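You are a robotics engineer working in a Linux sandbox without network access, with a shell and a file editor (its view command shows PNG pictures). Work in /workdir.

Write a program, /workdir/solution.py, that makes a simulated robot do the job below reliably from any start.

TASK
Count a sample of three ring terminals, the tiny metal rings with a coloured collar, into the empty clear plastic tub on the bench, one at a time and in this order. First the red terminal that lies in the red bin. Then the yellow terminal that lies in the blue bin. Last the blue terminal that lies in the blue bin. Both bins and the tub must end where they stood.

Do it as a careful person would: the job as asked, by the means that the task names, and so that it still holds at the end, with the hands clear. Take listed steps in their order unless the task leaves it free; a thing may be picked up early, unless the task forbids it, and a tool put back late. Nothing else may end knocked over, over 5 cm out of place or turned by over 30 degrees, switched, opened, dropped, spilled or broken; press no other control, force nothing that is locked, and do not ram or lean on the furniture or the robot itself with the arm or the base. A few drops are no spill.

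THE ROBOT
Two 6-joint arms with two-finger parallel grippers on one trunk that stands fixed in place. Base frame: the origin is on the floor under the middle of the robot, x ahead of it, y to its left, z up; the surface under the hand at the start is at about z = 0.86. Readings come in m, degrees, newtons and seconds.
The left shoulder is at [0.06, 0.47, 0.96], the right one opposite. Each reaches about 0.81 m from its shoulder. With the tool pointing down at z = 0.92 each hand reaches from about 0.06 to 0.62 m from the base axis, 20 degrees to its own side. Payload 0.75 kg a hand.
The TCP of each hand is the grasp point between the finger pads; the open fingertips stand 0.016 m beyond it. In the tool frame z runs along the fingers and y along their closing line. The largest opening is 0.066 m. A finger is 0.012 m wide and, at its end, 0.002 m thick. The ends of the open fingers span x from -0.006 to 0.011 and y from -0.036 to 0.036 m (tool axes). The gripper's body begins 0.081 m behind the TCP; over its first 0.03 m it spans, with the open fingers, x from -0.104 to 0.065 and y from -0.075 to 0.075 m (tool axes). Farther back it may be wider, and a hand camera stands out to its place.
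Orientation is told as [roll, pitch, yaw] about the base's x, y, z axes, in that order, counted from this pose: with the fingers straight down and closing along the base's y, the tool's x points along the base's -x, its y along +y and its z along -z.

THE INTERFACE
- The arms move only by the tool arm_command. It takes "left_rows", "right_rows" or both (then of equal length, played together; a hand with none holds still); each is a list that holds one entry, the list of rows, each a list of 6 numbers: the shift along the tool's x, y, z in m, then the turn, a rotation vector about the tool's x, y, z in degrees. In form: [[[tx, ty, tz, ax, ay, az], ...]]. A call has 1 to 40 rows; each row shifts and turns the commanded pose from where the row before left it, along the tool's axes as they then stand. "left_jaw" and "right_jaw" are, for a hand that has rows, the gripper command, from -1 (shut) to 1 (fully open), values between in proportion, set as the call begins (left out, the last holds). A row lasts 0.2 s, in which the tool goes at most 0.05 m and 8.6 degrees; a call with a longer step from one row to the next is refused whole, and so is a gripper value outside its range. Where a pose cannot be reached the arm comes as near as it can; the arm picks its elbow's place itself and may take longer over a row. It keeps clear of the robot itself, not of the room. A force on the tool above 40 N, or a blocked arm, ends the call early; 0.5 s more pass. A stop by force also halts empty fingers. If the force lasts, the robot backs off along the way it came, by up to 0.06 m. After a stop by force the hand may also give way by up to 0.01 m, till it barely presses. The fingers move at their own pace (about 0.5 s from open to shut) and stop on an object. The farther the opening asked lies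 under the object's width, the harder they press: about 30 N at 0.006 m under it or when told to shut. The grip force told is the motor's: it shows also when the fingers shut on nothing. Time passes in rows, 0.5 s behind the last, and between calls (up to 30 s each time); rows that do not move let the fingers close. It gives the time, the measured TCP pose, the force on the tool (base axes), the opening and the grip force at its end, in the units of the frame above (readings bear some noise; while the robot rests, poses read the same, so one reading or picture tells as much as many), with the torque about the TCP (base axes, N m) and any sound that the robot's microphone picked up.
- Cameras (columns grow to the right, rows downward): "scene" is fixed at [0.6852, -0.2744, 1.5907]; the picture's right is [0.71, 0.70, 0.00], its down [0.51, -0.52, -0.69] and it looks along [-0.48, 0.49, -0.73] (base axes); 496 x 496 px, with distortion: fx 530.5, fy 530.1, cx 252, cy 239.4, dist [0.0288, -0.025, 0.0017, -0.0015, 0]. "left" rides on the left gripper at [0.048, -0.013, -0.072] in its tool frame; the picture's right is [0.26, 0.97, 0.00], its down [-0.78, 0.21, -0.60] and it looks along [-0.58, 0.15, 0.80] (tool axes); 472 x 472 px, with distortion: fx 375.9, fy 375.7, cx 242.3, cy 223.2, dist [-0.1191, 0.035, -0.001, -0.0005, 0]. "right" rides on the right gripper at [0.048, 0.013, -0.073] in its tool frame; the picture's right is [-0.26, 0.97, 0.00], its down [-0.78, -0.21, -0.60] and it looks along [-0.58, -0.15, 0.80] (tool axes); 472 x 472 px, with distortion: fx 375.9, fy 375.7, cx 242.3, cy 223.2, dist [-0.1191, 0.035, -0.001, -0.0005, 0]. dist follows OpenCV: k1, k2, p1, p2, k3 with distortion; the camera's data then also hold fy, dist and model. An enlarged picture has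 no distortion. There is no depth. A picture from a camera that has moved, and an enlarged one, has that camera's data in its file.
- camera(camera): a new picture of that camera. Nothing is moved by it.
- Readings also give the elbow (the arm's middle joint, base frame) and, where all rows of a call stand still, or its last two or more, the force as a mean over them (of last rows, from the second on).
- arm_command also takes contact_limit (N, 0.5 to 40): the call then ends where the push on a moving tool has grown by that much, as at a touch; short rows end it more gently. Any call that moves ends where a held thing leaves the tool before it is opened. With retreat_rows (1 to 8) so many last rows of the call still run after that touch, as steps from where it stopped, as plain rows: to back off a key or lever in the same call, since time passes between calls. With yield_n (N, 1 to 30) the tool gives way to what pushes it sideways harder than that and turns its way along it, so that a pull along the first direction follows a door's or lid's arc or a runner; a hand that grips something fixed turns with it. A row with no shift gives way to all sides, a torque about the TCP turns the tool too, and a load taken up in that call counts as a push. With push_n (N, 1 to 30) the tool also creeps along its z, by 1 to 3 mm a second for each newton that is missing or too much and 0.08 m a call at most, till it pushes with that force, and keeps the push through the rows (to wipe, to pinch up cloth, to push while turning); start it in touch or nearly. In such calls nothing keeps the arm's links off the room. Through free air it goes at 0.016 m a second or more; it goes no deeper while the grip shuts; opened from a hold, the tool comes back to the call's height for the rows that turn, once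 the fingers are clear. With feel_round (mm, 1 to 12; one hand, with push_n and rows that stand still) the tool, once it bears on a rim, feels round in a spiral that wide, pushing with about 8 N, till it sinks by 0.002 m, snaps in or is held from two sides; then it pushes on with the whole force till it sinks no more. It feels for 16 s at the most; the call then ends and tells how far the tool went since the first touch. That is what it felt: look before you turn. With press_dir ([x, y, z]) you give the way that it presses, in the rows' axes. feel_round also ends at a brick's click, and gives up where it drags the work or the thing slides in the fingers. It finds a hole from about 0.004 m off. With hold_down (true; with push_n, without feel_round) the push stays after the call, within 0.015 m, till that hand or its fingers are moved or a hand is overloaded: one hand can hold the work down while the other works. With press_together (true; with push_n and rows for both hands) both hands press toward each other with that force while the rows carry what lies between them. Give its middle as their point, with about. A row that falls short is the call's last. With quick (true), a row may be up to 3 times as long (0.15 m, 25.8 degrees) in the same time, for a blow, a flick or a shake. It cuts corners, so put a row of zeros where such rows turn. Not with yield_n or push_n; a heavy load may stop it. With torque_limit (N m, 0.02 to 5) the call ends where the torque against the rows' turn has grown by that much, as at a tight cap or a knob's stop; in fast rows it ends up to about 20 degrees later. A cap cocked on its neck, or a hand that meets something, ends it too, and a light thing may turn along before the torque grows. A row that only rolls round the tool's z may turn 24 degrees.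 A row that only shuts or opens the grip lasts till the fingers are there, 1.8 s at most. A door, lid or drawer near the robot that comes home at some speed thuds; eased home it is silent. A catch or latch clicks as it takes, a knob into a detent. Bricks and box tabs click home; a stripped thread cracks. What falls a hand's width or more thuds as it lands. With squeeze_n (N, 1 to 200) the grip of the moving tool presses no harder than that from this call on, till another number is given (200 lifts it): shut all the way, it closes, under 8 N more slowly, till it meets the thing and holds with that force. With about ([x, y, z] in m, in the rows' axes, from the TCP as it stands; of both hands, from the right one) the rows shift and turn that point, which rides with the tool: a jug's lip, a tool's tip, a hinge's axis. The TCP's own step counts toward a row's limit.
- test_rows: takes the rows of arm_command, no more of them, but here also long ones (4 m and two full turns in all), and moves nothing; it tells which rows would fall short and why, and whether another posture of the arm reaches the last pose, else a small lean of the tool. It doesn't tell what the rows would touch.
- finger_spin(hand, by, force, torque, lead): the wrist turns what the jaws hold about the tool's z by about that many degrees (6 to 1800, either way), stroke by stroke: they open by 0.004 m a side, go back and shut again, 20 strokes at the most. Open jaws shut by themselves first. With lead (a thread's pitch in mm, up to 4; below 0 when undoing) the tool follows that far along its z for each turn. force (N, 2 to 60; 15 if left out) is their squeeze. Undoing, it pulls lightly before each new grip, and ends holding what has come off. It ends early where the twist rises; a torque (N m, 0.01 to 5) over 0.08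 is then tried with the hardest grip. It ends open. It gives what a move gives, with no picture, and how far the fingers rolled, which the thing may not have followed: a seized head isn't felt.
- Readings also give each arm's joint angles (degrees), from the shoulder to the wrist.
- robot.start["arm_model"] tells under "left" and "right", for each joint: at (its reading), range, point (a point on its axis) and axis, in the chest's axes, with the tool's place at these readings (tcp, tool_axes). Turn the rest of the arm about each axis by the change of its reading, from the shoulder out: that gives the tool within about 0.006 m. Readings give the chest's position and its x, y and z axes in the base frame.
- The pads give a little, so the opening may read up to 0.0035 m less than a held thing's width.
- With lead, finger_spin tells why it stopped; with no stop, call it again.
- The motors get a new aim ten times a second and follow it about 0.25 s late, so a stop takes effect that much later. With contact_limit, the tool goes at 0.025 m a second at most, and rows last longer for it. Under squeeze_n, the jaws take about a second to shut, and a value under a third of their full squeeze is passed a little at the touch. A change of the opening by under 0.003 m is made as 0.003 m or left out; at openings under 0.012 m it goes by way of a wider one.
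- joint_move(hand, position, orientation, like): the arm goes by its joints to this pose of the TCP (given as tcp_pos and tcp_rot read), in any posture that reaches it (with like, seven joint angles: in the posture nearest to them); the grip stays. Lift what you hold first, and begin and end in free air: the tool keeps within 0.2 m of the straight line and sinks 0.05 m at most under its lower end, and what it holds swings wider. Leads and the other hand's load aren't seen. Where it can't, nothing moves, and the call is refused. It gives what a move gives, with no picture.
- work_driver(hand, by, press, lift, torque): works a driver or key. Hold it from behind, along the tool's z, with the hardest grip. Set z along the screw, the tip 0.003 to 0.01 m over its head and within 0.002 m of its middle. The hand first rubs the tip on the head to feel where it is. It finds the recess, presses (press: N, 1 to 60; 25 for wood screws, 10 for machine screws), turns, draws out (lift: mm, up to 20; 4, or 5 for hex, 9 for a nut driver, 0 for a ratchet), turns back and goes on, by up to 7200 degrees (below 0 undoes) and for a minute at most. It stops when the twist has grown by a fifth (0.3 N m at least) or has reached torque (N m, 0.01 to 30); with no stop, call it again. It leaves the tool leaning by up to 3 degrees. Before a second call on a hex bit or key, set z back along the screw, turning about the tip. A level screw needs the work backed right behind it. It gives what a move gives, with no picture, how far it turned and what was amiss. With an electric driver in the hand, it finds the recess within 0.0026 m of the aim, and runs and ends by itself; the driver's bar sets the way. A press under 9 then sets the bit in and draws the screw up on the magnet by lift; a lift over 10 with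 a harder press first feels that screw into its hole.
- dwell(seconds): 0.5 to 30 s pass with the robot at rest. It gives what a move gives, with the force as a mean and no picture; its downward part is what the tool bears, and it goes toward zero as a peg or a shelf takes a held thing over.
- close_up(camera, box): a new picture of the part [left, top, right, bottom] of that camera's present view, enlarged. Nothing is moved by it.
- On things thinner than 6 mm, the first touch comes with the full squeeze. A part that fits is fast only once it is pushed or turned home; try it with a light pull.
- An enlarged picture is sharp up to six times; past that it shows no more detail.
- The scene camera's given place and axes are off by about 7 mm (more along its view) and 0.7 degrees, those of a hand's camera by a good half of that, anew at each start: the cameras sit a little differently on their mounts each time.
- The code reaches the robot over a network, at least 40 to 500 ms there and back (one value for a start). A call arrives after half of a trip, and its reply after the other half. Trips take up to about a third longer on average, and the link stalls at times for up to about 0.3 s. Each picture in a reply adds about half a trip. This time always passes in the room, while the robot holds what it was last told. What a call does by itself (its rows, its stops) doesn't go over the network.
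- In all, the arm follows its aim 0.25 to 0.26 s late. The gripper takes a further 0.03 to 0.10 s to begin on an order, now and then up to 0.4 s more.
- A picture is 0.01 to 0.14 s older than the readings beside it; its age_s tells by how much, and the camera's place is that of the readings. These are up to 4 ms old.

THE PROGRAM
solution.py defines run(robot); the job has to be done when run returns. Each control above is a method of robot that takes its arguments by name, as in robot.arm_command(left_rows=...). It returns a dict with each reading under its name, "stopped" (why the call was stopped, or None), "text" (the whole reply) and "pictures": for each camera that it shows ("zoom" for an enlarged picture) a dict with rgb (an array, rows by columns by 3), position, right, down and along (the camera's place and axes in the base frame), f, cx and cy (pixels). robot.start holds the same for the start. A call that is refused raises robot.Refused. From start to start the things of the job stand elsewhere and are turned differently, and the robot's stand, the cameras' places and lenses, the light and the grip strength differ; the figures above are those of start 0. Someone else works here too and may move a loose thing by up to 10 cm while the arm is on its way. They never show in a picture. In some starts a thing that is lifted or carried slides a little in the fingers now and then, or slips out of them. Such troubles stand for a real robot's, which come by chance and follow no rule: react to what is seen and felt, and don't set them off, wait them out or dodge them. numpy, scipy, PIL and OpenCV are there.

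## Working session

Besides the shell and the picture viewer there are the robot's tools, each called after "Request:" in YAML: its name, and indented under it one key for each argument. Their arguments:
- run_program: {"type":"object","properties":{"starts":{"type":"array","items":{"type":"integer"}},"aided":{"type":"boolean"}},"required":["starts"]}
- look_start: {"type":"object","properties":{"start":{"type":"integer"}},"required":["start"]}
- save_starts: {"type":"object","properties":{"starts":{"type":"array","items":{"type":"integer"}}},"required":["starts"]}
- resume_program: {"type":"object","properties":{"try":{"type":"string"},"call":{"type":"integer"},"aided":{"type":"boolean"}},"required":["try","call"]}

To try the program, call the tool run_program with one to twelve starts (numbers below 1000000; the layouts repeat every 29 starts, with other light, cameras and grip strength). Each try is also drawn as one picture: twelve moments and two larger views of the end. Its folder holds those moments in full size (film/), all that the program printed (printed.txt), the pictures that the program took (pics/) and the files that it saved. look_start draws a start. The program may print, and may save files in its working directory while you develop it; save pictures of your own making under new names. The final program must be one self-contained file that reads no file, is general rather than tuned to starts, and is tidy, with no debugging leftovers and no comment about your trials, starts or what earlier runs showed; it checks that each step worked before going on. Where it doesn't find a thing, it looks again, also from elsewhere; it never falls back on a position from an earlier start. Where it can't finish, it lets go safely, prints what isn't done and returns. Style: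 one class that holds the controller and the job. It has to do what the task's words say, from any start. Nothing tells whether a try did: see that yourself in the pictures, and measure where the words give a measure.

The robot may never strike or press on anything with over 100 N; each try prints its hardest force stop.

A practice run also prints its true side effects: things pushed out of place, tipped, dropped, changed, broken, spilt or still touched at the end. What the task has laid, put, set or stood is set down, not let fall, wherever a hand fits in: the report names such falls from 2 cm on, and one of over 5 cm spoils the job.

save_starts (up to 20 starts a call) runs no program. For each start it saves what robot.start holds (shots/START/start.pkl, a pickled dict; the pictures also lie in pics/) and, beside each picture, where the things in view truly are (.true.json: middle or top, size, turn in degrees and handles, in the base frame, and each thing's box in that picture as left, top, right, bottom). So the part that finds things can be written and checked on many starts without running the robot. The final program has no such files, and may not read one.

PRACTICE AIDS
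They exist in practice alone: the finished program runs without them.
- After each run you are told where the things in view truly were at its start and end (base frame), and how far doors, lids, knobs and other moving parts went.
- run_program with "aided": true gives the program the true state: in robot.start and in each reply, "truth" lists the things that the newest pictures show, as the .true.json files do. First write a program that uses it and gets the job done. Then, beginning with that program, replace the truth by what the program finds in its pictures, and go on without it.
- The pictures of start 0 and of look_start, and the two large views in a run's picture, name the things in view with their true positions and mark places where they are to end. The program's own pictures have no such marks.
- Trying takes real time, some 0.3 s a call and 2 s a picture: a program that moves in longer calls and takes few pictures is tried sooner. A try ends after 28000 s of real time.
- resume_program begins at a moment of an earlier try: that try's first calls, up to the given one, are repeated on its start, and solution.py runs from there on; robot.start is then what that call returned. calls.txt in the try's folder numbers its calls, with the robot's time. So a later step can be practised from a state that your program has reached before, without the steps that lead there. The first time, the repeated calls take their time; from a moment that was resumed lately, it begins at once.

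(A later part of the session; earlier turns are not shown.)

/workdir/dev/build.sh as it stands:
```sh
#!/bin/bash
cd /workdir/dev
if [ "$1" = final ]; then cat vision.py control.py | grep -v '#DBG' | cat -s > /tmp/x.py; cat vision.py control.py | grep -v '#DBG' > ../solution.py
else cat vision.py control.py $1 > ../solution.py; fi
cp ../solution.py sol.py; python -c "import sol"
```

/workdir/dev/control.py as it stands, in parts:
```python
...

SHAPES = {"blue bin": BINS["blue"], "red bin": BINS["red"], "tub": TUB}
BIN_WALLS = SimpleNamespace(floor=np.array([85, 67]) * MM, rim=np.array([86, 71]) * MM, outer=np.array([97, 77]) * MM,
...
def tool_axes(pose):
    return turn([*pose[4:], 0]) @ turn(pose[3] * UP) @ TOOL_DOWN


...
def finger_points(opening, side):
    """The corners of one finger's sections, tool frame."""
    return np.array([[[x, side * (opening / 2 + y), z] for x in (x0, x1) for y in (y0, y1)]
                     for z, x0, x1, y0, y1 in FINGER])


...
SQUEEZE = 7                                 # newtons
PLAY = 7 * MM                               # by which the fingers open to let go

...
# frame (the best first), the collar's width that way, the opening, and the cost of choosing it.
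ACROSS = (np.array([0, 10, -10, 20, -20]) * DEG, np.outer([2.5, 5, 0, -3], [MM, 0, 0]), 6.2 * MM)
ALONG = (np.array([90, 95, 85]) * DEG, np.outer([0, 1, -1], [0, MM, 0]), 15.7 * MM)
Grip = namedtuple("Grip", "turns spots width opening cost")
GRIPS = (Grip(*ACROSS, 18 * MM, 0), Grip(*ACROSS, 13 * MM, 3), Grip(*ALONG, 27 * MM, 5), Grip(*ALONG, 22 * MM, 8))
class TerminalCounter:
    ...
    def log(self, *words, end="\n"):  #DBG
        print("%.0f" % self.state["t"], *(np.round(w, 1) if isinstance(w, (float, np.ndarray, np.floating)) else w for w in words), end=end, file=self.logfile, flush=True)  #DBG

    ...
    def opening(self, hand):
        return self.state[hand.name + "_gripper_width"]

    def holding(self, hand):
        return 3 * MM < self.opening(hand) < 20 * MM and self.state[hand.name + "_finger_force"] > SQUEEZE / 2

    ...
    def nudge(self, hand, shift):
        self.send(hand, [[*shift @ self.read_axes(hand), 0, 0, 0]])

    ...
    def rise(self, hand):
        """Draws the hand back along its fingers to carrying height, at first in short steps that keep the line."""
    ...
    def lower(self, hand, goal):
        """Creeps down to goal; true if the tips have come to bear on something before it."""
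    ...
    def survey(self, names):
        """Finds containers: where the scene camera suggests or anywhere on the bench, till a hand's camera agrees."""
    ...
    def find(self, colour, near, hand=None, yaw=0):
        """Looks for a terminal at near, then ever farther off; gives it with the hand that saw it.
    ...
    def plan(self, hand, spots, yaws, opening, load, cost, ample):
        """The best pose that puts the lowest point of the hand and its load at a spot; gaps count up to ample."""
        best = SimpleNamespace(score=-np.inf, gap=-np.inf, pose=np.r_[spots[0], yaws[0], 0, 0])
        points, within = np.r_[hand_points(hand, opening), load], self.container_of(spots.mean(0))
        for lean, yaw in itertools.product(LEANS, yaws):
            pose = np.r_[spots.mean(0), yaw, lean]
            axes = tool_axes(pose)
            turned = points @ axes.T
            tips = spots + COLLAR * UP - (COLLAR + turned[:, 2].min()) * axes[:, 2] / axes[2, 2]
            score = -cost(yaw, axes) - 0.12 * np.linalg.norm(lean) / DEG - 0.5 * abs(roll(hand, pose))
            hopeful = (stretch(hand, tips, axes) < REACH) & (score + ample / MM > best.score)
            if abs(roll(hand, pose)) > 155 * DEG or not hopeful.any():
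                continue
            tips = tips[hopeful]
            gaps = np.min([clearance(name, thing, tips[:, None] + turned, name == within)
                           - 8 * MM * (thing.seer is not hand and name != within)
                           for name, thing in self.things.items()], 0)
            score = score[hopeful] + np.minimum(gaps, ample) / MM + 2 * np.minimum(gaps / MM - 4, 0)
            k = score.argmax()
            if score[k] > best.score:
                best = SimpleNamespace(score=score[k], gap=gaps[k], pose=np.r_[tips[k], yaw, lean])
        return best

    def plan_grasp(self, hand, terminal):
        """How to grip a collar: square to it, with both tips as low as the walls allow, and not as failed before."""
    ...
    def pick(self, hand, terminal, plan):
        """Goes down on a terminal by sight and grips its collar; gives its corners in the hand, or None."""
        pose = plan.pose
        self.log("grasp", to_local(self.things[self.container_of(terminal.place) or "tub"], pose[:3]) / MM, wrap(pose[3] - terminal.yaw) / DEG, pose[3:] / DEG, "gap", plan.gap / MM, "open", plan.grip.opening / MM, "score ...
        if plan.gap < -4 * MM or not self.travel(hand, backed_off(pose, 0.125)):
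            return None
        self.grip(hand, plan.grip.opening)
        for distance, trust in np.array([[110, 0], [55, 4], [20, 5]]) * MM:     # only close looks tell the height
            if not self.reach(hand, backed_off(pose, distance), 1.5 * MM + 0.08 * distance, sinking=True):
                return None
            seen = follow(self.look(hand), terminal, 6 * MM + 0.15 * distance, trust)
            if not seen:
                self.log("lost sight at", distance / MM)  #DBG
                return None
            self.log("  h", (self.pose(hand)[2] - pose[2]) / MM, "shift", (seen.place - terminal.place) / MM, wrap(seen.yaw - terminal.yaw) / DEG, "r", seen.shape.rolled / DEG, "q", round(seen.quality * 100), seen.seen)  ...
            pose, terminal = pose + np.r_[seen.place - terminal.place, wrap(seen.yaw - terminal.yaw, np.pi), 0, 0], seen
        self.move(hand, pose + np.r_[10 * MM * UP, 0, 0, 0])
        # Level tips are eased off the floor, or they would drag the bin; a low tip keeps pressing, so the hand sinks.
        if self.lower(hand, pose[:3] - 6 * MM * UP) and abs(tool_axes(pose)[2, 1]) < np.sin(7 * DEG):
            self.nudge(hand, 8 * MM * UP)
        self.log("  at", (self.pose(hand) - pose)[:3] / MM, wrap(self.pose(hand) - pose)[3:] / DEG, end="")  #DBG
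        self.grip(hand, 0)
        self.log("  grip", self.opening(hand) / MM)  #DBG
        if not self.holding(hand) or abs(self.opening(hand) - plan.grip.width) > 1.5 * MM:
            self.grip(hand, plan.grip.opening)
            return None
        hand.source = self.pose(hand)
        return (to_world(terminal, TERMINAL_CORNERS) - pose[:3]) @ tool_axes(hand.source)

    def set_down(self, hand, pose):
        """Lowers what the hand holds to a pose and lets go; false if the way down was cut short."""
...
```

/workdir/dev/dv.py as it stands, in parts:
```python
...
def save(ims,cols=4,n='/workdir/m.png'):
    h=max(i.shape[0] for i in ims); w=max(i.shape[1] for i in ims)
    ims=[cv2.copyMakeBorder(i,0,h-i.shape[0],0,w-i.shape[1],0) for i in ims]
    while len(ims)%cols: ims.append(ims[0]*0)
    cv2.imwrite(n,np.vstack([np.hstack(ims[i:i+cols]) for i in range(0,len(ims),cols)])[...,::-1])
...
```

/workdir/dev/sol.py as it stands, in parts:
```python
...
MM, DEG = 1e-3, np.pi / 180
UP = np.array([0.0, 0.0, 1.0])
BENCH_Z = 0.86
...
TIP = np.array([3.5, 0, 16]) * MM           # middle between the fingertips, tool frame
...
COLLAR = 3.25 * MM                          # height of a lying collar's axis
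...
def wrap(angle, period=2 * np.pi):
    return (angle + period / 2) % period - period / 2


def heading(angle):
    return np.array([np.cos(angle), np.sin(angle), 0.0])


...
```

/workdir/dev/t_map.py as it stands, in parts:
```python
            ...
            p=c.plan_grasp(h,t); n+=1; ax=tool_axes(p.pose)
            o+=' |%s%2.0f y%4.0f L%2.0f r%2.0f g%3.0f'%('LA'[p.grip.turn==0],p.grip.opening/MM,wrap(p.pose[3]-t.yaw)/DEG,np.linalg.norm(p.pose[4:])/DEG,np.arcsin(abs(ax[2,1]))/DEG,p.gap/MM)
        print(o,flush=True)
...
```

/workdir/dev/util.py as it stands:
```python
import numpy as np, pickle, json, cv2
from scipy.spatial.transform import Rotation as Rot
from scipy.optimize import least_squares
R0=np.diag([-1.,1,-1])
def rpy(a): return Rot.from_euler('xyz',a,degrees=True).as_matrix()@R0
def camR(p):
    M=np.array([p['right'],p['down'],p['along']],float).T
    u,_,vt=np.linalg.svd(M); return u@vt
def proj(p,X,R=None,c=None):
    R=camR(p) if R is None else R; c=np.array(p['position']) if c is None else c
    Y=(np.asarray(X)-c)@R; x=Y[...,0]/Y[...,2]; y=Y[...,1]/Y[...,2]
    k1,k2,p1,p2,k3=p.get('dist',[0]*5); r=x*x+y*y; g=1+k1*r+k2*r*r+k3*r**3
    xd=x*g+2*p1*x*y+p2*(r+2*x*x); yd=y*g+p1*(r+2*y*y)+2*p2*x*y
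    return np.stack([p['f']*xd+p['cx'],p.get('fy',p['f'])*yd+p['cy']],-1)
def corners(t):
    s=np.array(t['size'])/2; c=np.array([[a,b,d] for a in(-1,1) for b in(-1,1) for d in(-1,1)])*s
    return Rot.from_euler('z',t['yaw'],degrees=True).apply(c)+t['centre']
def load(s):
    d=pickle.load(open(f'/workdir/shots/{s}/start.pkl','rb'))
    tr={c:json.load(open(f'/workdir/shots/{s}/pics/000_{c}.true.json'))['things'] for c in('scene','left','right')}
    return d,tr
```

Request:
resume_program:
  try: "runs/028_start9"
  call: 355
  aided: true

```text
start 9: the program ran to its end; ended at 637 s after 9 calls; force stops 0; side effects: none; picture: runs/031_start9/film.png
truly, at the start (base frame, m): ring terminal middle [0.32, 0.27, 0.867], turned -90.0 degrees; weighing tub middle [0.281, 0.014, 0.89], turned 97.0 degrees; ring terminal middle [0.32, -0.19, 0.867], turned -90.0 degrees; ring terminal middle [0.32, -0.15, 0.867], turned -90.0 degrees; blue COUNT bin middle [0.32, -0.17, 0.905], turned -90.0 degrees; red REJECTS bin middle [0.32, 0.27, 0.905], turned -90.0 degrees; sleeved busbar middle [0.485, -0.185, 0.869], turned -92.0 degrees; sleeved busbar middle [0.537, -0.185, 0.869], turned -92.0 degrees; press lever middle [0.568, 0.344, 1.14], turned to -0.0 degrees (shut 0.0, open 70.0); test splice middle [0.477, 0.35, 0.868], turned -89.0 degrees; sleeved busbar middle [0.589, -0.185, 0.869], turned -87.0 degrees; sponge middle [0.51, -0.36, 0.876]; oven temperature dial middle [0.675, -0.035, 0.96], turned to 0.0 degrees (shut 0.0, open 240.0)
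truly, at the end (base frame, m): ring terminal middle [0.32, 0.27, 0.867], turned -90.0 degrees; weighing tub middle [0.281, 0.014, 0.89], turned 97.0 degrees; ring terminal middle [0.224, -0.142, 0.867], turned 171.0 degrees; blue COUNT bin middle [0.306, -0.173, 0.905], turned -90.0 degrees; sleeved busbar middle [0.485, -0.185, 0.869], turned -92.0 degrees; red REJECTS bin middle [0.32, 0.27, 0.905], turned -90.0 degrees; test splice middle [0.477, 0.35, 0.868], turned -89.0 degrees; press lever middle [0.568, 0.344, 1.14], turned to -0.0 degrees (shut 0.0, open 70.0)
truly, parts that move: press lever turns from 0 (shut) to 70 (open) degrees: -0 at the start, -0 to -0 on the way, -0 at the end; oven temperature dial turns from 0 (shut) to 240 (open) degrees: 0 at the start, 0 to 0 on the way, 0 at the end; oven switch turns from -25 (shut) to 25 (open) degrees: -25 at the start, -25 to -25 on the way, -25 at the end; printer switch turns from -25 (shut) to 25 (open) degrees: -25 at the start, -25 to -25 on the way, -25 at the end; print button slides from 0 (shut) to 3 (open) mm: -0 at the start, -0 to -0 on the way, -0 at the end; oven tray slides from 0 (shut) to 165 (open) mm: 0 at the start, 0 to 0 on the way, 0 at the end; winder turntable turns from 0 (shut) to 360 (open) degrees: 0 at the start, 0 to 0 on the way, 0 at the end
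start [ 231.6 -148.3  868.3] F [1. 2. 0.] 26.8 term [ 229. -152.  867.] 164.0
4 [ 231.1 -149.2  868.4] F [-2.  1. -0.] 23.8 term [ 229. -151.  867.] 164.0
8 [ 231.  -149.4  868.2] F [ 3.  3. -1.] 17.8 term [ 228. -152.  867.] 164.0
12 [ 231.  -149.6  868.2] F [3. 2. 1.] 15.0 term [ 228. -153.  868.] 171.0
shut [ 231.1 -149.8  868.4] F [3. 4. 2.] 0.0 term [ 224. -142.  867.] 171.0
```

```bash
cd /workdir; python -c "
from PIL import Image
import glob
rows=[]
for r in ['029_start11','030_start11','031_start9']:
    fs=sorted(glob.glob('runs/%s/pics/*.png'%r))
    rows.append([Image.open(f).convert('RGB').crop((140,110,340,310)).resize((330,330),Image.LANCZOS) for f in fs[:5]])
W=Image.new('RGB',(330*5,990))
for j,r in enumerate(rows):
    for i,im in enumerate(r): W.paste(im,(330*i,330*j))
W.save('m.png')
"
```

```text
(no output)
```

View /workdir/m.png

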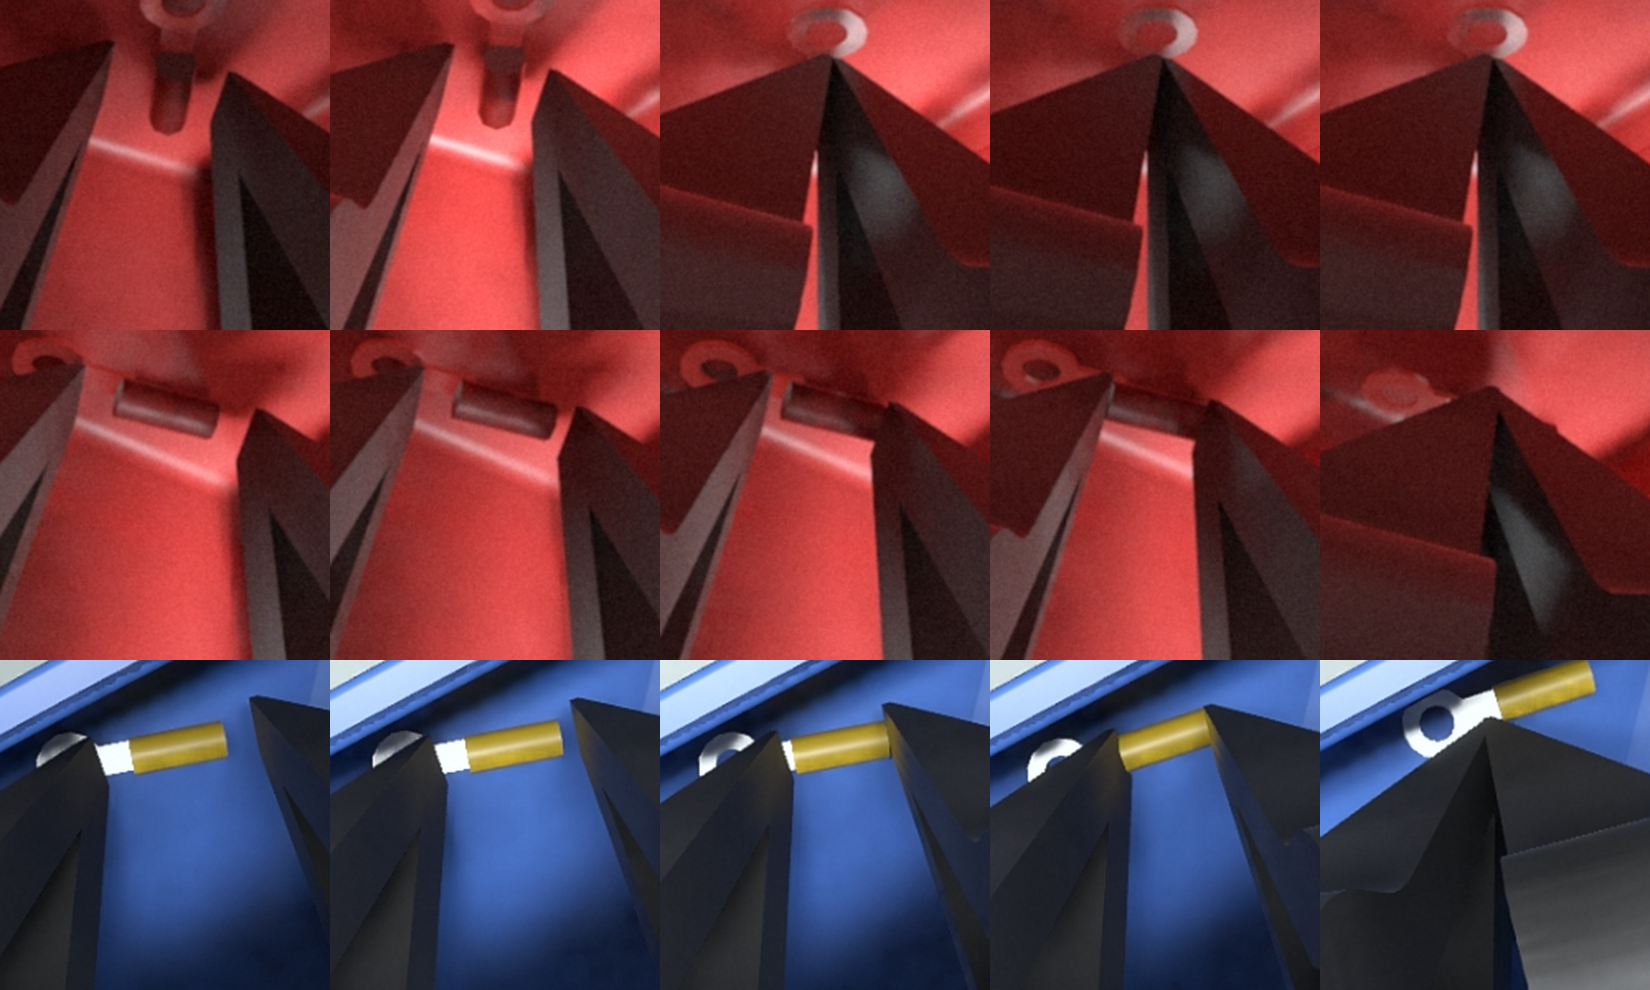

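```bash
cd /workdir/dev; python - <<'EOF'
c=open('control.py').read()
c=c.replace("""< np.sin(7 * DEG):
            self.nudge(hand, 8 * MM * UP)""","""< np.sin(7 * DEG):
            self.nudge(hand, EASE * UP)""")
c=c.replace("PLAY = 7 * MM ","EASE = 8 * MM\nPLAY = 7 * MM ")
open('control.py','w').write(c)
EOF
cat > p16.py <<'EOF'

class Probe(TerminalCounter):
    def run(self):
        global EASE
        self.survey(SHAPES)
        home = self.things["blue bin"].place
        spot = np.array([0.31, home[1] - 0.24, BENCH_Z])
        for _ in range(4):
            hand, t = self.find("yellow", home)
            load = self.pick(hand, t, self.plan_grasp(hand, t))
            if load is not None: break
        self.set_down(hand, np.r_[spot + MM * UP, 0, 0, 0])
        out = []
        near = spot
        for kind, pitch, roll_, fwd, ease in CONFIGS:
            EASE = ease * MM
            hand, t = self.find("yellow", near, hand)
            near = t.place
            grip = GRIPS[{"A": 0, "a": 1, "L": 2}[kind]]
            yaw = min((t.yaw + grip.turns[0] + k * np.pi for k in (0, 1)), key=lambda y: abs(wrap(y - 0.3)))
            h = heading(yaw); side = np.cross(UP, h)
            lean = pitch * DEG * side + roll_ * DEG * h
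            pose = np.r_[t.place, yaw, lean[:2]]
            axes = tool_axes(pose)
            low = (finger_points(grip.opening, 1)[0] - TIP); low = np.r_[low, low * [1, -1, 1]] @ axes.T
            pose[:3] = t.place + COLLAR * UP - (COLLAR + low[:, 2].min()) * axes[:, 2] / axes[2, 2]
            pose[:3] += fwd * MM * h * np.sign(h @ axes[:, 2])
            plan = SimpleNamespace(pose=pose, gap=0.01, grip=grip, score=0.)
            self.log("CONFIG", kind, pitch, roll_, fwd, ease, "tool x.z %.2f" % axes[2, 0], "r", t.shape.rolled)
            load = self.pick(hand, t, plan)
            w = self.opening(hand) / MM
            ok = load is not None
            if ok:
                self.rise(hand); ok = self.holding(hand)
                if ok:
                    p = hand.source.copy(); p[:2] = spot[:2]; p[2] += MM
                    self.set_down(hand, p); near = spot
            out.append("%s p%d r%d f%d e%d %s" % (kind, pitch, roll_, fwd, ease, "%.1f" % w if ok else "X" if load is None else "slip"))
            self.log("RESULT", out[-1])
        print(" | ".join(out))


import itertools as _it
CONFIGS = [(k, p, 4, f, e) for k in "LA" for p in (-30, 30) for f, e in ((-2, 8), (0, 8), (0, 3), (3, 8), (3, 3), (6, 3))]


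def run(robot):
    Probe(robot).run()
EOF
./build.sh p16.py
```

```text
(no output)
```

Request:
run_program:
  starts: [9,10]

```text
start 9: the program crashed; ended at 326 s after 134 calls; force stops 0; side effects: none; picture: runs/032_start9/film.png
truly, at the start (base frame, m): ring terminal middle [0.32, 0.27, 0.867], turned -90.0 degrees; weighing tub middle [0.281, 0.014, 0.89], turned 97.0 degrees; ring terminal middle [0.32, -0.19, 0.867], turned -90.0 degrees; ring terminal middle [0.32, -0.15, 0.867], turned -90.0 degrees; blue COUNT bin middle [0.32, -0.17, 0.905], turned -90.0 degrees; red REJECTS bin middle [0.32, 0.27, 0.905], turned -90.0 degrees; sleeved busbar middle [0.485, -0.185, 0.869], turned -92.0 degrees; sleeved busbar middle [0.537, -0.185, 0.869], turned -92.0 degrees; press lever middle [0.568, 0.344, 1.14], turned to -0.0 degrees (shut 0.0, open 70.0); test splice middle [0.477, 0.35, 0.868], turned -89.0 degrees; sleeved busbar middle [0.589, -0.185, 0.869], turned -87.0 degrees; sponge middle [0.51, -0.36, 0.876]; oven temperature dial middle [0.675, -0.035, 0.96], turned to 0.0 degrees (shut 0.0, open 240.0)
truly, at the end (base frame, m): ring terminal middle [0.32, 0.27, 0.867], turned -90.0 degrees; weighing tub middle [0.281, 0.014, 0.89], turned 97.0 degrees; ring terminal middle [0.518, -0.417, 0.863], turned -88.0 degrees; ring terminal middle [0.32, -0.151, 0.867], turned -90.0 degrees; red REJECTS bin middle [0.32, 0.27, 0.905], turned -90.0 degrees; test splice middle [0.477, 0.35, 0.868], turned -89.0 degrees; test splice middle [0.477, 0.5, 0.868], turned -94.0 degrees; counter reset button middle [0.509, 0.645, 0.897], slid to -0.0 (shut 0.0, open 0.003); digital scale tare button middle [0.514, -0.605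, 0.879], slid to -0.0 (shut 0.0, open 0.002); sponge middle [0.51, -0.36, 0.876]; rubber stamp middle [0.52, -0.72, 0.899], turned -85.0 degrees; blue COUNT bin middle [0.319, -0.171, 0.905], turned -90.0 degrees; digital scale middle [0.6, -0.55, 0.869], turned -90.0 degrees; winder turntable middle [0.668, 0.68, 0.91], turned to 0.0 degrees (shut 0.0, open 360.0); sleeved busbar middle [0.485, -0.185, 0.869], turned -92.0 degrees
truly, parts that move: press lever turns from 0 (shut) to 70 (open) degrees: -0 at the start, -0 to -0 on the way, -0 at the end; oven temperature dial turns from 0 (shut) to 240 (open) degrees: 0 at the start, 0 to 0 on the way, 0 at the end; press ram slides from 0 (shut) to 38 (open) mm: -0 at the start, -0 to -0 on the way, -0 at the end; oven switch turns from -25 (shut) to 25 (open) degrees: -25 at the start, -25 to -25 on the way, -25 at the end; printer switch turns from -25 (shut) to 25 (open) degrees: -25 at the start, -25 to -25 on the way, -25 at the end; print button slides from 0 (shut) to 3 (open) mm: -0 at the start, -0 to -0 on the way, -0 at the end; digital scale tare button slides from 0 (shut) to 2 (open) mm: -0 at the start, -0 to -0 on the way, -0 at the end; oven tray slides from 0 (shut) to 165 (open) mm: 0 at the start, 0 to 0 on the way, 0 at the end
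Traceback (most recent call last):
  File "solution.py", line 983, in run
    Probe(robot).run()
    ~~~~~~~~~~~~~~~~^^
  File "solution.py", line 952, in run
    hand, t = self.find("yellow", near, hand)
              ~~~~~~~~~^^^^^^^^^^^^^^^^^^^^^^
  File "solution.py", line 760, in find
    raise RuntimeError(f"found no {colour} terminal that can be taken")
RuntimeError: found no yellow terminal that can be taken

start 10: the program ran to its end; ended at 1463 s after 1014 calls; force stops 0; side effects: blue bin was pushed out of place; picture: runs/032_start10/film.png
truly, at the start (base frame, m): ring terminal middle [0.371, 0.27, 0.867], turned -90.0 degrees; weighing tub middle [0.307, 0.007, 0.89], turned 102.0 degrees; ring terminal middle [0.37, -0.19, 0.867], turned -90.0 degrees; ring terminal middle [0.37, -0.15, 0.867], turned -90.0 degrees; blue COUNT bin middle [0.37, -0.17, 0.905], turned -90.0 degrees; red REJECTS bin middle [0.37, 0.27, 0.905], turned -90.0 degrees; sleeved busbar middle [0.535, -0.185, 0.869], turned -92.0 degrees; sleeved busbar middle [0.587, -0.185, 0.869], turned -92.0 degrees; press lever middle [0.618, 0.344, 1.14], turned to -0.0 degrees (shut 0.0, open 70.0); test splice middle [0.527, 0.35, 0.868], turned -89.0 degrees; sponge middle [0.56, -0.36, 0.876]; sleeved busbar middle [0.639, -0.185, 0.869], turned -87.0 degrees
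truly, at the end (base frame, m): ring terminal middle [0.371, 0.27, 0.867], turned -90.0 degrees; weighing tub middle [0.307, 0.007, 0.89], turned 102.0 degrees; ring terminal middle [0.324, -0.409, 0.863], turned -94.0 degrees; ring terminal middle [0.352, -0.201, 0.867], turned -79.0 degrees; blue COUNT bin middle [0.356, -0.22, 0.905], turned -79.0 degrees; sponge middle [0.56, -0.36, 0.876]; sleeved busbar middle [0.535, -0.185, 0.869], turned -92.0 degrees; red REJECTS bin middle [0.37, 0.27, 0.905], turned -90.0 degrees; sleeved busbar middle [0.587, -0.185, 0.869], turned -92.0 degrees; test splice middle [0.527, 0.35, 0.868], turned -89.0 degrees; sleeved busbar middle [0.639, -0.185, 0.869], turned -87.0 degrees
truly, parts that move: press lever turns from 0 (shut) to 70 (open) degrees: -0 at the start, -0 to -0 on the way, -0 at the end; press ram slides from 0 (shut) to 38 (open) mm: -0 at the start, -0 to -0 on the way, -0 at the end; digital scale tare button slides from 0 (shut) to 2 (open) mm: -0 at the start, -0 to -0 on the way, -0 at the end; oven temperature dial turns from 0 (shut) to 240 (open) degrees: 0 at the start, 0 to 0 on the way, 0 at the end; oven switch turns from -25 (shut) to 25 (open) degrees: -25 at the start, -25 to -25 on the way, -25 at the end; printer switch turns from -25 (shut) to 25 (open) degrees: -25 at the start, -25 to -25 on the way, -25 at the end; print button slides from 0 (shut) to 3 (open) mm: -0 at the start, -0 to -0 on the way, -0 at the end
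L p-30 r4 f-2 e8 X | L p-30 r4 f0 e8 X | L p-30 r4 f0 e3 X | L p-30 r4 f3 e8 X | L p-30 r4 f3 e3 15.0 | L p-30 r4 f6 e3 15.6 | L p30 r4 f-2 e8 X | L p30 r4 f0 e8 15.6 | L p30 r4 f0 e3 15.6 | L p30 r4 f3 e8 15.6 | L p30 r4 f3 e3 15.6 | L p30 r4 f6 e3 15.6 | A p-30 r4 f-2 e8 6.0 | A p-30 r4 f0 e8 6.0 | A p-30 r4 f0 e3 6.0 | A p-30 r4 f3 e8 6.0 | A p-30 r4 f3 e3 6.0 | A p-30 r4 f6 e3 6.0 | A p30 r4 f-2 e8 6.0 | A p30 r4 f0 e8 6.0 | A p30 r4 f0 e3 6.0 | A p30 r4 f3 e8 5.7 | A p30 r4 f3 e3 6.0 | A p30 r4 f6 e3 6.0
```

```bash
cd /workdir/dev; for r in 032_start10 032_start9; do sed -E 's/\([-0-9. ]+\)//g; s/ +/ /g; s/\[ /[/g' ../runs/$r/log.txt | awk '/CONFIG/{l=$0; n=0} / h /{n++; if(n==3) l=l" | "$5$6" "$7" "$8} / grip /{x=$0; sub(/^[0-9]+ at /,"",x); l=l" at "x} /lost/{l=l" LOST"} /STOP/{l=l" STOP"} /RESULT/{print l" "$NF}'; done
```

```text
95 CONFIG L -30 4 -2 8 tool x.z -0.50 r 0.0 | [-0.90.2 -0.2] 0.1 at [-2.1 0.7 0.3] [-0.6 0.4 0.5]123 grip 0.0 X
138 CONFIG L -30 4 0 8 tool x.z -0.50 r 0.0 | [-0.50.3 -0.1] -0.1 at [-1.3 0.6 1.2] [-0.1 0.4 0.1]166 grip 0.9 X
181 CONFIG L -30 4 0 3 tool x.z -0.50 r 0.0 | [-0.90.2 0.3] -1.2 at [0.6 0.4 0.3] [0.3 0.4 -0.4]209 grip 0.0 X
225 CONFIG L -30 4 3 8 tool x.z -0.50 r 0.0 | [-1.1.5 1. ] at [-2.1 0.3 1.6] [0.2 0.2 0.4]253 grip 0.0 X
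266 CONFIG L -30 4 3 3 tool x.z -0.50 r 0.0 | [-1.31. 1. ] at [1.1 0.6 0.9] [0.2 0.3 -0.3]294 grip 15.0 15.0
329 CONFIG L -30 4 6 3 tool x.z -0.50 r 0.0 | [-1.1. 0.9] -4.7 at [1. 2.1 0.5] [-0.1 0.5 -0. ]357 grip 15.6 15.6
389 CONFIG L 30 4 -2 8 tool x.z 0.50 r 0.0 | [1.0.1 0.2] -0.3 at [-1.1 -1.5 3.7] [0. -0.5 -0.1]416 grip 0.0 X
430 CONFIG L 30 4 0 8 tool x.z 0.50 r 0.0 | [0.1-0. -0.2] -0.1 at [-0.5 -2.2 3.9] [0.2 -0.5 0.2]457 grip 15.6 15.6
492 CONFIG L 30 4 0 3 tool x.z 0.50 r 0.0 | [0.30.2 -0. ] at [0. -0.9 3.3] [-0.3 0.3 -0.3]518 grip 15.6 15.6
553 CONFIG L 30 4 3 8 tool x.z 0.50 r 0.0 | [0.1-0.1 -0.4] -0.2 at [-0.9 -2.2 3.9] [0.1 -0.5 0.1]580 grip 15.6 15.6
613 CONFIG L 30 4 3 3 tool x.z 0.50 r 0.0 | [0.30.1 -0.1] -0.3 at [1.6 -0.2 3.4] [-0.2 0.1 -0.3]640 grip 15.6 15.6
677 CONFIG L 30 4 6 3 tool x.z 0.50 r 0.0 | [0.10.3 -0.6] -0.0 at [0.8 -0.7 3.6] [-0.1 0.1 -0.2]702 grip 15.6 15.6
741 CONFIG A -30 4 -2 8 tool x.z -0.50 r 0.0 | [-0.30. -0.3] -0.1 at [-1.3 0. 0.1] [-0.1 -0.5 1.5]766 grip 6.0 6.0
797 CONFIG A -30 4 0 8 tool x.z -0.50 r 0.0 | [-0.1-0.1 -0.3] -0.3 at [-0.2 -0.5 0.3] [-0. -0.4 0.6]826 grip 6.0 6.0
855 CONFIG A -30 4 0 3 tool x.z -0.50 r 0.0 | [0.50.1 -0.8] -0.1 at [2.3 -0.1 0.8] [-0.2 -0.2 0.1]882 grip 6.0 6.0
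912 CONFIG A -30 4 3 8 tool x.z -0.50 r 0.0 | [0.60. -0.4] -0.5 at [1.6 0.4 0.7] [-0.1 -0.3 0.6]942 grip 6.0 6.0
972 CONFIG A -30 4 3 3 tool x.z -0.50 r 0.0 | [-0.40.4 0.1] -0.4 at [2.3 0.6 0. ] [0.2 -0.2 -0.1]1000 grip 6.0 6.0
1028 CONFIG A -30 4 6 3 tool x.z -0.50 r 0.0 | [0.-0.2 -0.5] -0.5 at [2.6 1. 0.1] [-0.3 -0.3 0.1]1055 grip 6.0 6.0
1086 CONFIG A 30 4 -2 8 tool x.z 0.50 r 0.0 | [-0.3-0.2 0.2] 0.2 at [-0.4 0.6 1.7] [-0.4 0.5 -1.3]1118 grip 6.0 6.0
1150 CONFIG A 30 4 0 8 tool x.z 0.50 r 0.0 | [-0.10. 0. ] at [-0.9 0.1 1.4] [-0. -0. -0.7]1180 grip 6.0 6.0
1210 CONFIG A 30 4 0 3 tool x.z 0.50 r 0.0 | [-0.3-0.2 0. ] at [1.9 0.8 0.4] [-0.1 0.4 -1.5]1240 grip 6.0 6.0
1276 CONFIG A 30 4 3 8 tool x.z 0.50 r 0.0 | [-0.3-0.2 -0.5] 0.0 at [0.5 0.8 1.8] [0.3 -0. -1.2]1307 grip 5.7 5.7
1340 CONFIG A 30 4 3 3 tool x.z 0.50 r 0.0 | [0.2-0.3 0.2] 0.1 at [3.4 0.9 0.5] [0. 0.2 -1.6]1374 grip 6.0 6.0
1411 CONFIG A 30 4 6 3 tool x.z 0.50 r 0.0 | [-0.5-0.2 0. ] at [2.1 1. 0.7] [-0. -0.4 -1.4]1442 grip 6.0 6.0
```

```bash
cd /workdir/dev; python - <<'EOF'
c=open('control.py').read()
c=c.replace("EASE = 8 * MM\n","")
a=c.index("        # Level tips are eased off the floor"); b=c.index('        self.log("  at", (self.pose(hand) - pose)[:3] / MM, wrap(self.pose(hand) - pose)[3:] / DEG, end="")')
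c=c[:a]+'''        # Level tips are eased off the floor, or they would drag the bin; leaning ones have to stay down.
        if self.lower(hand, pose[:3] - 6 * MM * UP):
            self.nudge(hand, np.interp(np.linalg.norm(pose[4:]) / DEG, [6, 20], [8, 0]) * MM * UP)
'''+c[b:]
c=c.replace('''            tips = spots + COLLAR * UP - (COLLAR + turned[:, 2].min()) * axes[:, 2] / axes[2, 2]
''','''            tips = spots + COLLAR * UP - (COLLAR + turned[:, 2].min()) * axes[:, 2] / axes[2, 2]
            tips[:, :2] += np.clip(12 * axes[2, 0], -5, 5) * MM * axes[:2, 0]      # a pitched tip grips with its low corner
''')
c=c.replace("np.outer([0, 1, -1], [0, MM, 0]), 15.7 * MM)","np.zeros((1, 3)), 15.7 * MM)")
c=c.replace("np.outer([2.5, 5, 0, -3], [MM, 0, 0])","np.outer([2.5, 5, 0, -2.5, -5], [MM, 0, 0])")
open('control.py','w').write(c)
EOF
sed -i 's/p.grip.turn==0/int(p.grip.turns[0]==0)/' t_map.py; ./build.sh p14.py; python t_map.py 0 20 90
```

```text
yaw 0.0
 -60 |A13 y  10 L33 r18 g -1 |A13 y-170 L36 r20 g  0 |L27 y -95 L36 r 6 g -2 |L27 y -90 L36 r 0 g -1 |L27 y -90 L36 r 0 g -1 |L27 y -90 L21 r 5 g -1 |A13 y -10 L36 r20 g  0
 -56 |A13 y-170 L33 r18 g  3 |A13 y-170 L33 r18 g  3 |A13 y-170 L33 r18 g  3 |L27 y -90 L21 r 0 g  2 |L27 y -90 L33 r 0 g  3 |L27 y -90 L21 r 5 g  3 |A13 y -10 L33 r18 g  3
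 -50 |A13 y   0 L24 r17 g  4 |A13 y  10 L27 r15 g  5 |A13 y   0 L18 r17 g  5 |L27 y -90 L21 r 5 g  9 |L27 y -90 L18 r 0 g  7 |L27 y -90 L18 r 5 g  7 |A13 y   0 L24 r17 g  4
 -40 |A13 y   0 L18 r 9 g  4 |A13 y   0 L18 r 9 g  6 |A13 y   0 L 9 r 9 g  6 |L27 y -95 L12 r 2 g  9 |L27 y -90 L 9 r 2 g 10 |A13 y   0 L12 r12 g 10 |A13 y   0 L18 r 9 g  6
   0 |A18 y-180 L12 r 0 g  2 |A18 y   0 L 6 r 0 g  6 |A18 y   0 L 3 r 0 g  9 |A18 y   0 L 0 r 0 g 12 |A18 y   0 L 0 r 0 g 12 |A18 y   0 L 0 r 0 g 12 |A18 y   0 L 9 r 0 g  6
  50 |A13 y   0 L24 r17 g  4 |A13 y -10 L27 r15 g  5 |A13 y   0 L18 r17 g  5 |L27 y  90 L21 r 5 g  9 |L27 y  90 L18 r 0 g  7 |L27 y  90 L18 r 5 g  7 |A13 y  10 L27 r15 g  4
  58 |A13 y -10 L33 r18 g  1 |A13 y 170 L33 r18 g  1 |L22 y  95 L36 r 6 g  1 |L27 y  90 L33 r 0 g  1 |L27 y  90 L33 r 0 g  1 |L27 y  90 L21 r 5 g  1 |A13 y  10 L33 r18 g  1
s/plan 3.2631500545813115
yaw 20.0
 -60 |A13 y-180 L36 r14 g -1 |A13 y   0 L30 r19 g  0 |A13 y   0 L30 r19 g  0 |A13 y 170 L33 r18 g  1 |L27 y -95 L36 r 0 g -5 |A13 y -20 L27 r23 g  2 |A13 y -20 L27 r23 g  2
 -56 |A13 y   0 L33 r13 g  1 |A13 y 170 L33 r18 g  4 |A13 y 170 L33 r18 g  4 |A13 y 170 L33 r18 g  4 |L27 y -95 L33 r 0 g -1 |A13 y -20 L21 r21 g  4 |A13 y -20 L27 r23 g  5
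 -50 |A13 y -20 L21 r15 g  3 |A13 y-180 L30 r12 g  5 |A13 y   0 L24 r15 g  4 |L22 y -95 L21 r 5 g  4 |L27 y -95 L27 r 0 g  4 |L27 y -85 L33 r 3 g  3 |A13 y -20 L24 r17 g  5
 -40 |A18 y -20 L18 r 9 g  4 |A13 y -10 L18 r 6 g  5 |A13 y   0 L18 r 8 g  5 |A13 y   0 L15 r10 g  5 |L27 y -95 L21 r 0 g 11 |A13 y -20 L12 r12 g 10 |A13 y -20 L18 r 9 g  6
   0 |A18 y -10 L15 r 3 g  1 |A18 y -20 L 6 r 0 g  6 |A18 y -10 L 3 r 0 g  9 |A18 y   0 L 0 r 0 g 12 |A18 y   0 L 0 r 0 g 12 |A18 y -10 L 3 r 0 g  9 |A18 y -20 L 9 r 0 g  6
  50 |A13 y -20 L27 r19 g  5 |A13 y -20 L21 r18 g  5 |L22 y  90 L30 r 5 g  4 |L27 y  85 L27 r 0 g  4 |L27 y  85 L24 r 6 g  6 |A13 y  20 L39 r 3 g  4 |A13 y   0 L33 r13 g  4
  58 |                      |                      |                      |                      |                      |                      |                     
s/plan 3.5169570332481745
yaw 90.0
 -60 |                      |                      |                      |                      |                      |                      |                     
 -56 |A13 y 170 L36 r20 g  3 |A13 y 170 L36 r12 g  3 |A18 y 170 L33 r 3 g  3 |A18 y-180 L18 r 0 g  7 |A18 y-180 L18 r 0 g  7 |A18 y-180 L18 r 5 g  6 |A13 y-180 L24 r12 g  4
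 -50 |A13 y 170 L36 r20 g  3 |A13 y 170 L27 r15 g  4 |A13 y 170 L27 r 9 g  9 |A18 y-180 L15 r 0 g  7 |A18 y-180 L15 r 0 g  7 |A18 y-180 L15 r 4 g 10 |A13 y-180 L18 r13 g  5
 -40 |A13 y 170 L36 r20 g  3 |A13 y 170 L27 r15 g  4 |A13 y   0 L12 r 8 g  5 |A18 y-180 L 9 r 2 g 10 |A18 y-180 L 6 r 2 g 10 |A18 y-180 L 9 r 2 g 10 |A13 y-180 L12 r12 g  4
   0 |L27 y  90 L15 r 0 g -2 |L27 y -90 L 9 r 0 g  3 |L27 y -90 L 3 r 0 g  9 |A18 y   0 L 0 r 0 g 10 |A18 y   0 L 0 r 0 g 12 |A18 y   0 L 3 r 3 g 10 |L27 y -90 L 9 r 0 g  6
  50 |                      |                      |                      |                      |                      |                      |                     
  58 |                      |                      |                      |                      |                      |                      |                     
s/plan 5.0152550765446255
```

Request:
run_program:
  starts: [5,9,10,11]
  aided: true

```text
start 5: the program ran to its end; ended at 755 s after 365 calls; force stops 1, the hardest at 45 N; side effects: none; picture: runs/033_start5/film.png
truly, at the start (base frame, m): ring terminal middle [0.32, 0.22, 0.867], turned -90.0 degrees; weighing tub middle [0.259, 0.047, 0.89], turned -19.0 degrees; ring terminal middle [0.32, -0.24, 0.867], turned -90.0 degrees; ring terminal middle [0.32, -0.2, 0.867], turned -90.0 degrees; red REJECTS bin middle [0.32, 0.22, 0.905], turned -90.0 degrees; blue COUNT bin middle [0.32, -0.22, 0.905], turned -90.0 degrees; press lever middle [0.568, 0.294, 1.14], turned to -0.0 degrees (shut 0.0, open 70.0); sleeved busbar middle [0.485, -0.235, 0.869], turned -92.0 degrees; test splice middle [0.477, 0.3, 0.868], turned -89.0 degrees; press ram middle [0.565, 0.33, 1.015], slid to -0.0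 (shut 0.0, open 0.038); sleeved busbar middle [0.537, -0.235, 0.869], turned -92.0 degrees; sponge middle [0.51, -0.41, 0.876]; sleeved busbar middle [0.589, -0.235, 0.869], turned -87.0 degrees
truly, at the end (base frame, m): ring terminal middle [0.242, 0.181, 0.867], turned -12.0 degrees; weighing tub middle [0.259, 0.047, 0.89], turned -19.0 degrees; ring terminal middle [0.32, -0.24, 0.867], turned -90.0 degrees; ring terminal middle [0.32, -0.2, 0.867], turned -90.0 degrees; sponge middle [0.51, -0.41, 0.876]; blue COUNT bin middle [0.32, -0.22, 0.905], turned -90.0 degrees; sleeved busbar middle [0.485, -0.235, 0.869], turned -92.0 degrees; test splice middle [0.477, 0.45, 0.868], turned -94.0 degrees; sleeved busbar middle [0.537, -0.235, 0.869], turned -92.0 degrees; counter reset button middle [0.509, 0.595, 0.897], slid to -0.0 (shut 0.0, open 0.003); sleeved busbar middle [0.589, -0.235, 0.869], turned -87.0 degrees; red REJECTS bin middle [0.318, 0.228, 0.905], turned -92.0 degrees; digital scale middle [0.6, -0.6, 0.869], turned -90.0 degrees; test splice middle [0.477, 0.3, 0.868], turned -89.0 degrees; press lever middle [0.568, 0.294, 1.14], turned to -0.0 degrees (shut 0.0, open 70.0); label printer middle [0.75, -0.37, 0.907], turned -90.0 degrees
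truly, parts that move: press lever turns from 0 (shut) to 70 (open) degrees: -0 at the start, -0 to -0 on the way, -0 at the end; press ram slides from 0 (shut) to 38 (open) mm: -0 at the start, -0 to -0 on the way, -0 at the end; printer switch turns from -25 (shut) to 25 (open) degrees: -25 at the start, -25 to -25 on the way, -25 at the end; counter reset button slides from 0 (shut) to 3 (open) mm: -0 at the start, -0 to -0 on the way, -0 at the end; oven tray slides from 0 (shut) to 165 (open) mm: 0 at the start, 0 to 0 on the way, 0 at the end; oven temperature dial turns from 0 (shut) to 240 (open) degrees: 0 at the start, 0 to 0 on the way, 0 at the end; oven switch turns from -25 (shut) to 25 (open) degrees: -25 at the start, -25 to -25 on the way, -25 at the end; winder turntable turns from 0 (shut) to 360 (open) degrees: 0 at the start, 0 to 0 on the way, 0 at the end
red attempts(bin shift):  2(1) 1(1) 1(5) 2(5) 1(1) found no red terminal that can be taken

start 9: the program ran to its end; ended at 872 s after 503 calls; force stops 0; side effects: blue bin is still touched; picture: runs/033_start9/film.png
truly, at the start (base frame, m): ring terminal middle [0.32, 0.27, 0.867], turned -90.0 degrees; weighing tub middle [0.281, 0.014, 0.89], turned 97.0 degrees; ring terminal middle [0.32, -0.19, 0.867], turned -90.0 degrees; ring terminal middle [0.32, -0.15, 0.867], turned -90.0 degrees; blue COUNT bin middle [0.32, -0.17, 0.905], turned -90.0 degrees; red REJECTS bin middle [0.32, 0.27, 0.905], turned -90.0 degrees; sleeved busbar middle [0.485, -0.185, 0.869], turned -92.0 degrees; sleeved busbar middle [0.537, -0.185, 0.869], turned -92.0 degrees; press lever middle [0.568, 0.344, 1.14], turned to -0.0 degrees (shut 0.0, open 70.0); test splice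 middle [0.477, 0.35, 0.868], turned -89.0 degrees; sleeved busbar middle [0.589, -0.185, 0.869], turned -87.0 degrees; sponge middle [0.51, -0.36, 0.876]; oven temperature dial middle [0.675, -0.035, 0.96], turned to 0.0 degrees (shut 0.0, open 240.0)
truly, at the end (base frame, m): ring terminal middle [0.32, 0.27, 0.867], turned -90.0 degrees; weighing tub middle [0.281, 0.014, 0.89], turned 97.0 degrees; ring terminal middle [0.259, -0.2, 0.867], turned -83.0 degrees; ring terminal middle [0.32, -0.142, 0.867], turned -90.0 degrees; blue COUNT bin middle [0.32, -0.16, 0.905], turned -91.0 degrees; sleeved busbar middle [0.485, -0.185, 0.869], turned -92.0 degrees; sleeved busbar middle [0.537, -0.185, 0.869], turned -92.0 degrees; red REJECTS bin middle [0.32, 0.27, 0.905], turned -90.0 degrees; sleeved busbar middle [0.589, -0.185, 0.869], turned -87.0 degrees; test splice middle [0.477, 0.35, 0.868], turned -89.0 degrees
truly, parts that move: press lever turns from 0 (shut) to 70 (open) degrees: -0 at the start, -0 to -0 on the way, -0 at the end; oven temperature dial turns from 0 (shut) to 240 (open) degrees: 0 at the start, 0 to 0 on the way, 0 at the end; press ram slides from 0 (shut) to 38 (open) mm: -0 at the start, -0 to -0 on the way, -0 at the end; oven switch turns from -25 (shut) to 25 (open) degrees: -25 at the start, -25 to -25 on the way, -25 at the end; printer switch turns from -25 (shut) to 25 (open) degrees: -25 at the start, -25 to -25 on the way, -25 at the end; print button slides from 0 (shut) to 3 (open) mm: -0 at the start, -0 to -0 on the way, -0 at the end; oven tray slides from 0 (shut) to 165 (open) mm: 0 at the start, 0 to 0 on the way, 0 at the end; counter reset button slides from 0 (shut) to 3 (open) mm: -0 at the start, -0 to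 -0 on the way, -0 at the end
yellow attempts(bin shift):  1(1) 1(1) 1(7) 4(6) 1(2) 1(2) 1(1) 2(3) 1(3)

start 10: the program ran to its end; ended at 846 s after 495 calls; force stops 0; side effects: none; picture: runs/033_start10/film.png
truly, at the start (base frame, m): ring terminal middle [0.371, 0.27, 0.867], turned -90.0 degrees; weighing tub middle [0.307, 0.007, 0.89], turned 102.0 degrees; ring terminal middle [0.37, -0.19, 0.867], turned -90.0 degrees; ring terminal middle [0.37, -0.15, 0.867], turned -90.0 degrees; blue COUNT bin middle [0.37, -0.17, 0.905], turned -90.0 degrees; red REJECTS bin middle [0.37, 0.27, 0.905], turned -90.0 degrees; sleeved busbar middle [0.535, -0.185, 0.869], turned -92.0 degrees; sleeved busbar middle [0.587, -0.185, 0.869], turned -92.0 degrees; press lever middle [0.618, 0.344, 1.14], turned to -0.0 degrees (shut 0.0, open 70.0); test splice middle [0.527, 0.35, 0.868], turned -89.0 degrees; sponge middle [0.56, -0.36, 0.876]; sleeved busbar middle [0.639, -0.185, 0.869], turned -87.0 degrees
truly, at the end (base frame, m): ring terminal middle [0.371, 0.27, 0.867], turned -90.0 degrees; weighing tub middle [0.307, 0.007, 0.89], turned 102.0 degrees; ring terminal middle [0.298, -0.16, 0.867], turned 19.0 degrees; ring terminal middle [0.373, -0.148, 0.867], turned -89.0 degrees; blue COUNT bin middle [0.374, -0.168, 0.905], turned -89.0 degrees; sleeved busbar middle [0.535, -0.185, 0.869], turned -92.0 degrees; sleeved busbar middle [0.587, -0.185, 0.869], turned -92.0 degrees; red REJECTS bin middle [0.37, 0.27, 0.905], turned -90.0 degrees; sponge middle [0.56, -0.36, 0.876]; sleeved busbar middle [0.639, -0.185, 0.869], turned -87.0 degrees; test splice middle [0.527, 0.35, 0.868], turned -89.0 degrees; oven temperature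 dial middle [0.725, -0.035, 0.96], turned to 0.0 degrees (shut 0.0, open 240.0); oven switch middle [0.729, -0.062, 0.902], turned to -25.0 degrees (shut -25.0, open 25.0)
truly, parts that move: press lever turns from 0 (shut) to 70 (open) degrees: -0 at the start, -0 to -0 on the way, -0 at the end; press ram slides from 0 (shut) to 38 (open) mm: -0 at the start, -0 to -0 on the way, -0 at the end; digital scale tare button slides from 0 (shut) to 2 (open) mm: -0 at the start, -0 to -0 on the way, -0 at the end; oven temperature dial turns from 0 (shut) to 240 (open) degrees: 0 at the start, 0 to 0 on the way, 0 at the end; oven switch turns from -25 (shut) to 25 (open) degrees: -25 at the start, -25 to -25 on the way, -25 at the end; printer switch turns from -25 (shut) to 25 (open) degrees: -25 at the start, -25 to -25 on the way, -25 at the end; print button slides from 0 (shut) to 3 (open) mm: -0 at the start, -0 to -0 on the way, -0 at the end; oven tray slides from 0 (shut) to 165 (open) mm: 0 at the start, 0 to 0 on the way, 0 at the end
yellow attempts(bin shift):  1(0) 2(3) 1(1) 1(2) 1(3) 1(1) 1(2) 1(2) 1(1)

start 11: the program ran to its end; ended at 629 s after 233 calls; force stops 0; side effects: none; picture: runs/033_start11/film.png
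truly, at the start (base frame, m): ring terminal middle [0.37, 0.22, 0.867], turned -90.0 degrees; weighing tub middle [0.327, 0.033, 0.89], turned -152.0 degrees; ring terminal middle [0.37, -0.24, 0.867], turned -90.0 degrees; ring terminal middle [0.37, -0.2, 0.867], turned -90.0 degrees; blue COUNT bin middle [0.37, -0.22, 0.905], turned -90.0 degrees; red REJECTS bin middle [0.37, 0.22, 0.905], turned -90.0 degrees; sleeved busbar middle [0.535, -0.235, 0.869], turned -92.0 degrees; sleeved busbar middle [0.587, -0.235, 0.869], turned -92.0 degrees; sponge middle [0.56, -0.41, 0.876]; sleeved busbar middle [0.639, -0.235, 0.869], turned -87.0 degrees; press lever middle [0.618, 0.294, 1.14], turned to -0.0 degrees (shut 0.0, open 70.0); test splice middle [0.527, 0.3, 0.868], turned -89.0 degrees; press ram middle [0.615, 0.33, 1.015], slid to -0.0 (shut 0.0, open 0.038); oven temperature dial middle [0.725, -0.085, 0.96], turned to 0.0 degrees (shut 0.0, open 240.0)
truly, at the end (base frame, m): ring terminal middle [0.42, 0.275, 0.867], turned -103.0 degrees; weighing tub middle [0.327, 0.033, 0.89], turned -152.0 degrees; ring terminal middle [0.37, -0.24, 0.867], turned -90.0 degrees; ring terminal middle [0.37, -0.2, 0.867], turned -90.0 degrees; blue COUNT bin middle [0.37, -0.22, 0.905], turned -90.0 degrees; test splice middle [0.527, 0.45, 0.868], turned -94.0 degrees; sponge middle [0.56, -0.41, 0.876]; red REJECTS bin middle [0.374, 0.215, 0.905], turned -91.0 degrees; sleeved busbar middle [0.535, -0.235, 0.869], turned -92.0 degrees; test splice middle [0.527, 0.3, 0.868], turned -89.0 degrees; sleeved busbar middle [0.587, -0.235, 0.869], turned -92.0 degrees
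truly, parts that move: press lever turns from 0 (shut) to 70 (open) degrees: -0 at the start, -0 to -0 on the way, -0 at the end; press ram slides from 0 (shut) to 38 (open) mm: -0 at the start, -0 to -0 on the way, -0 at the end; oven temperature dial turns from 0 (shut) to 240 (open) degrees: 0 at the start, 0 to 0 on the way, 0 at the end; digital scale tare button slides from 0 (shut) to 2 (open) mm: -0 at the start, -0 to -0 on the way, -0 at the end; counter reset button slides from 0 (shut) to 3 (open) mm: -0 at the start, -0 to -0 on the way, -0 at the end; oven tray slides from 0 (shut) to 165 (open) mm: 0 at the start, 0 to 0 on the way, 0 at the end; oven switch turns from -25 (shut) to 25 (open) degrees: -25 at the start, -25 to -25 on the way, -25 at the end; winder turntable turns from 0 (shut) to 360 (open) degrees: 0 at the start, 0 to 0 on the way, 0 at the end
red attempts(bin shift):  1(0) 1(7) found no red terminal that can be taken
```

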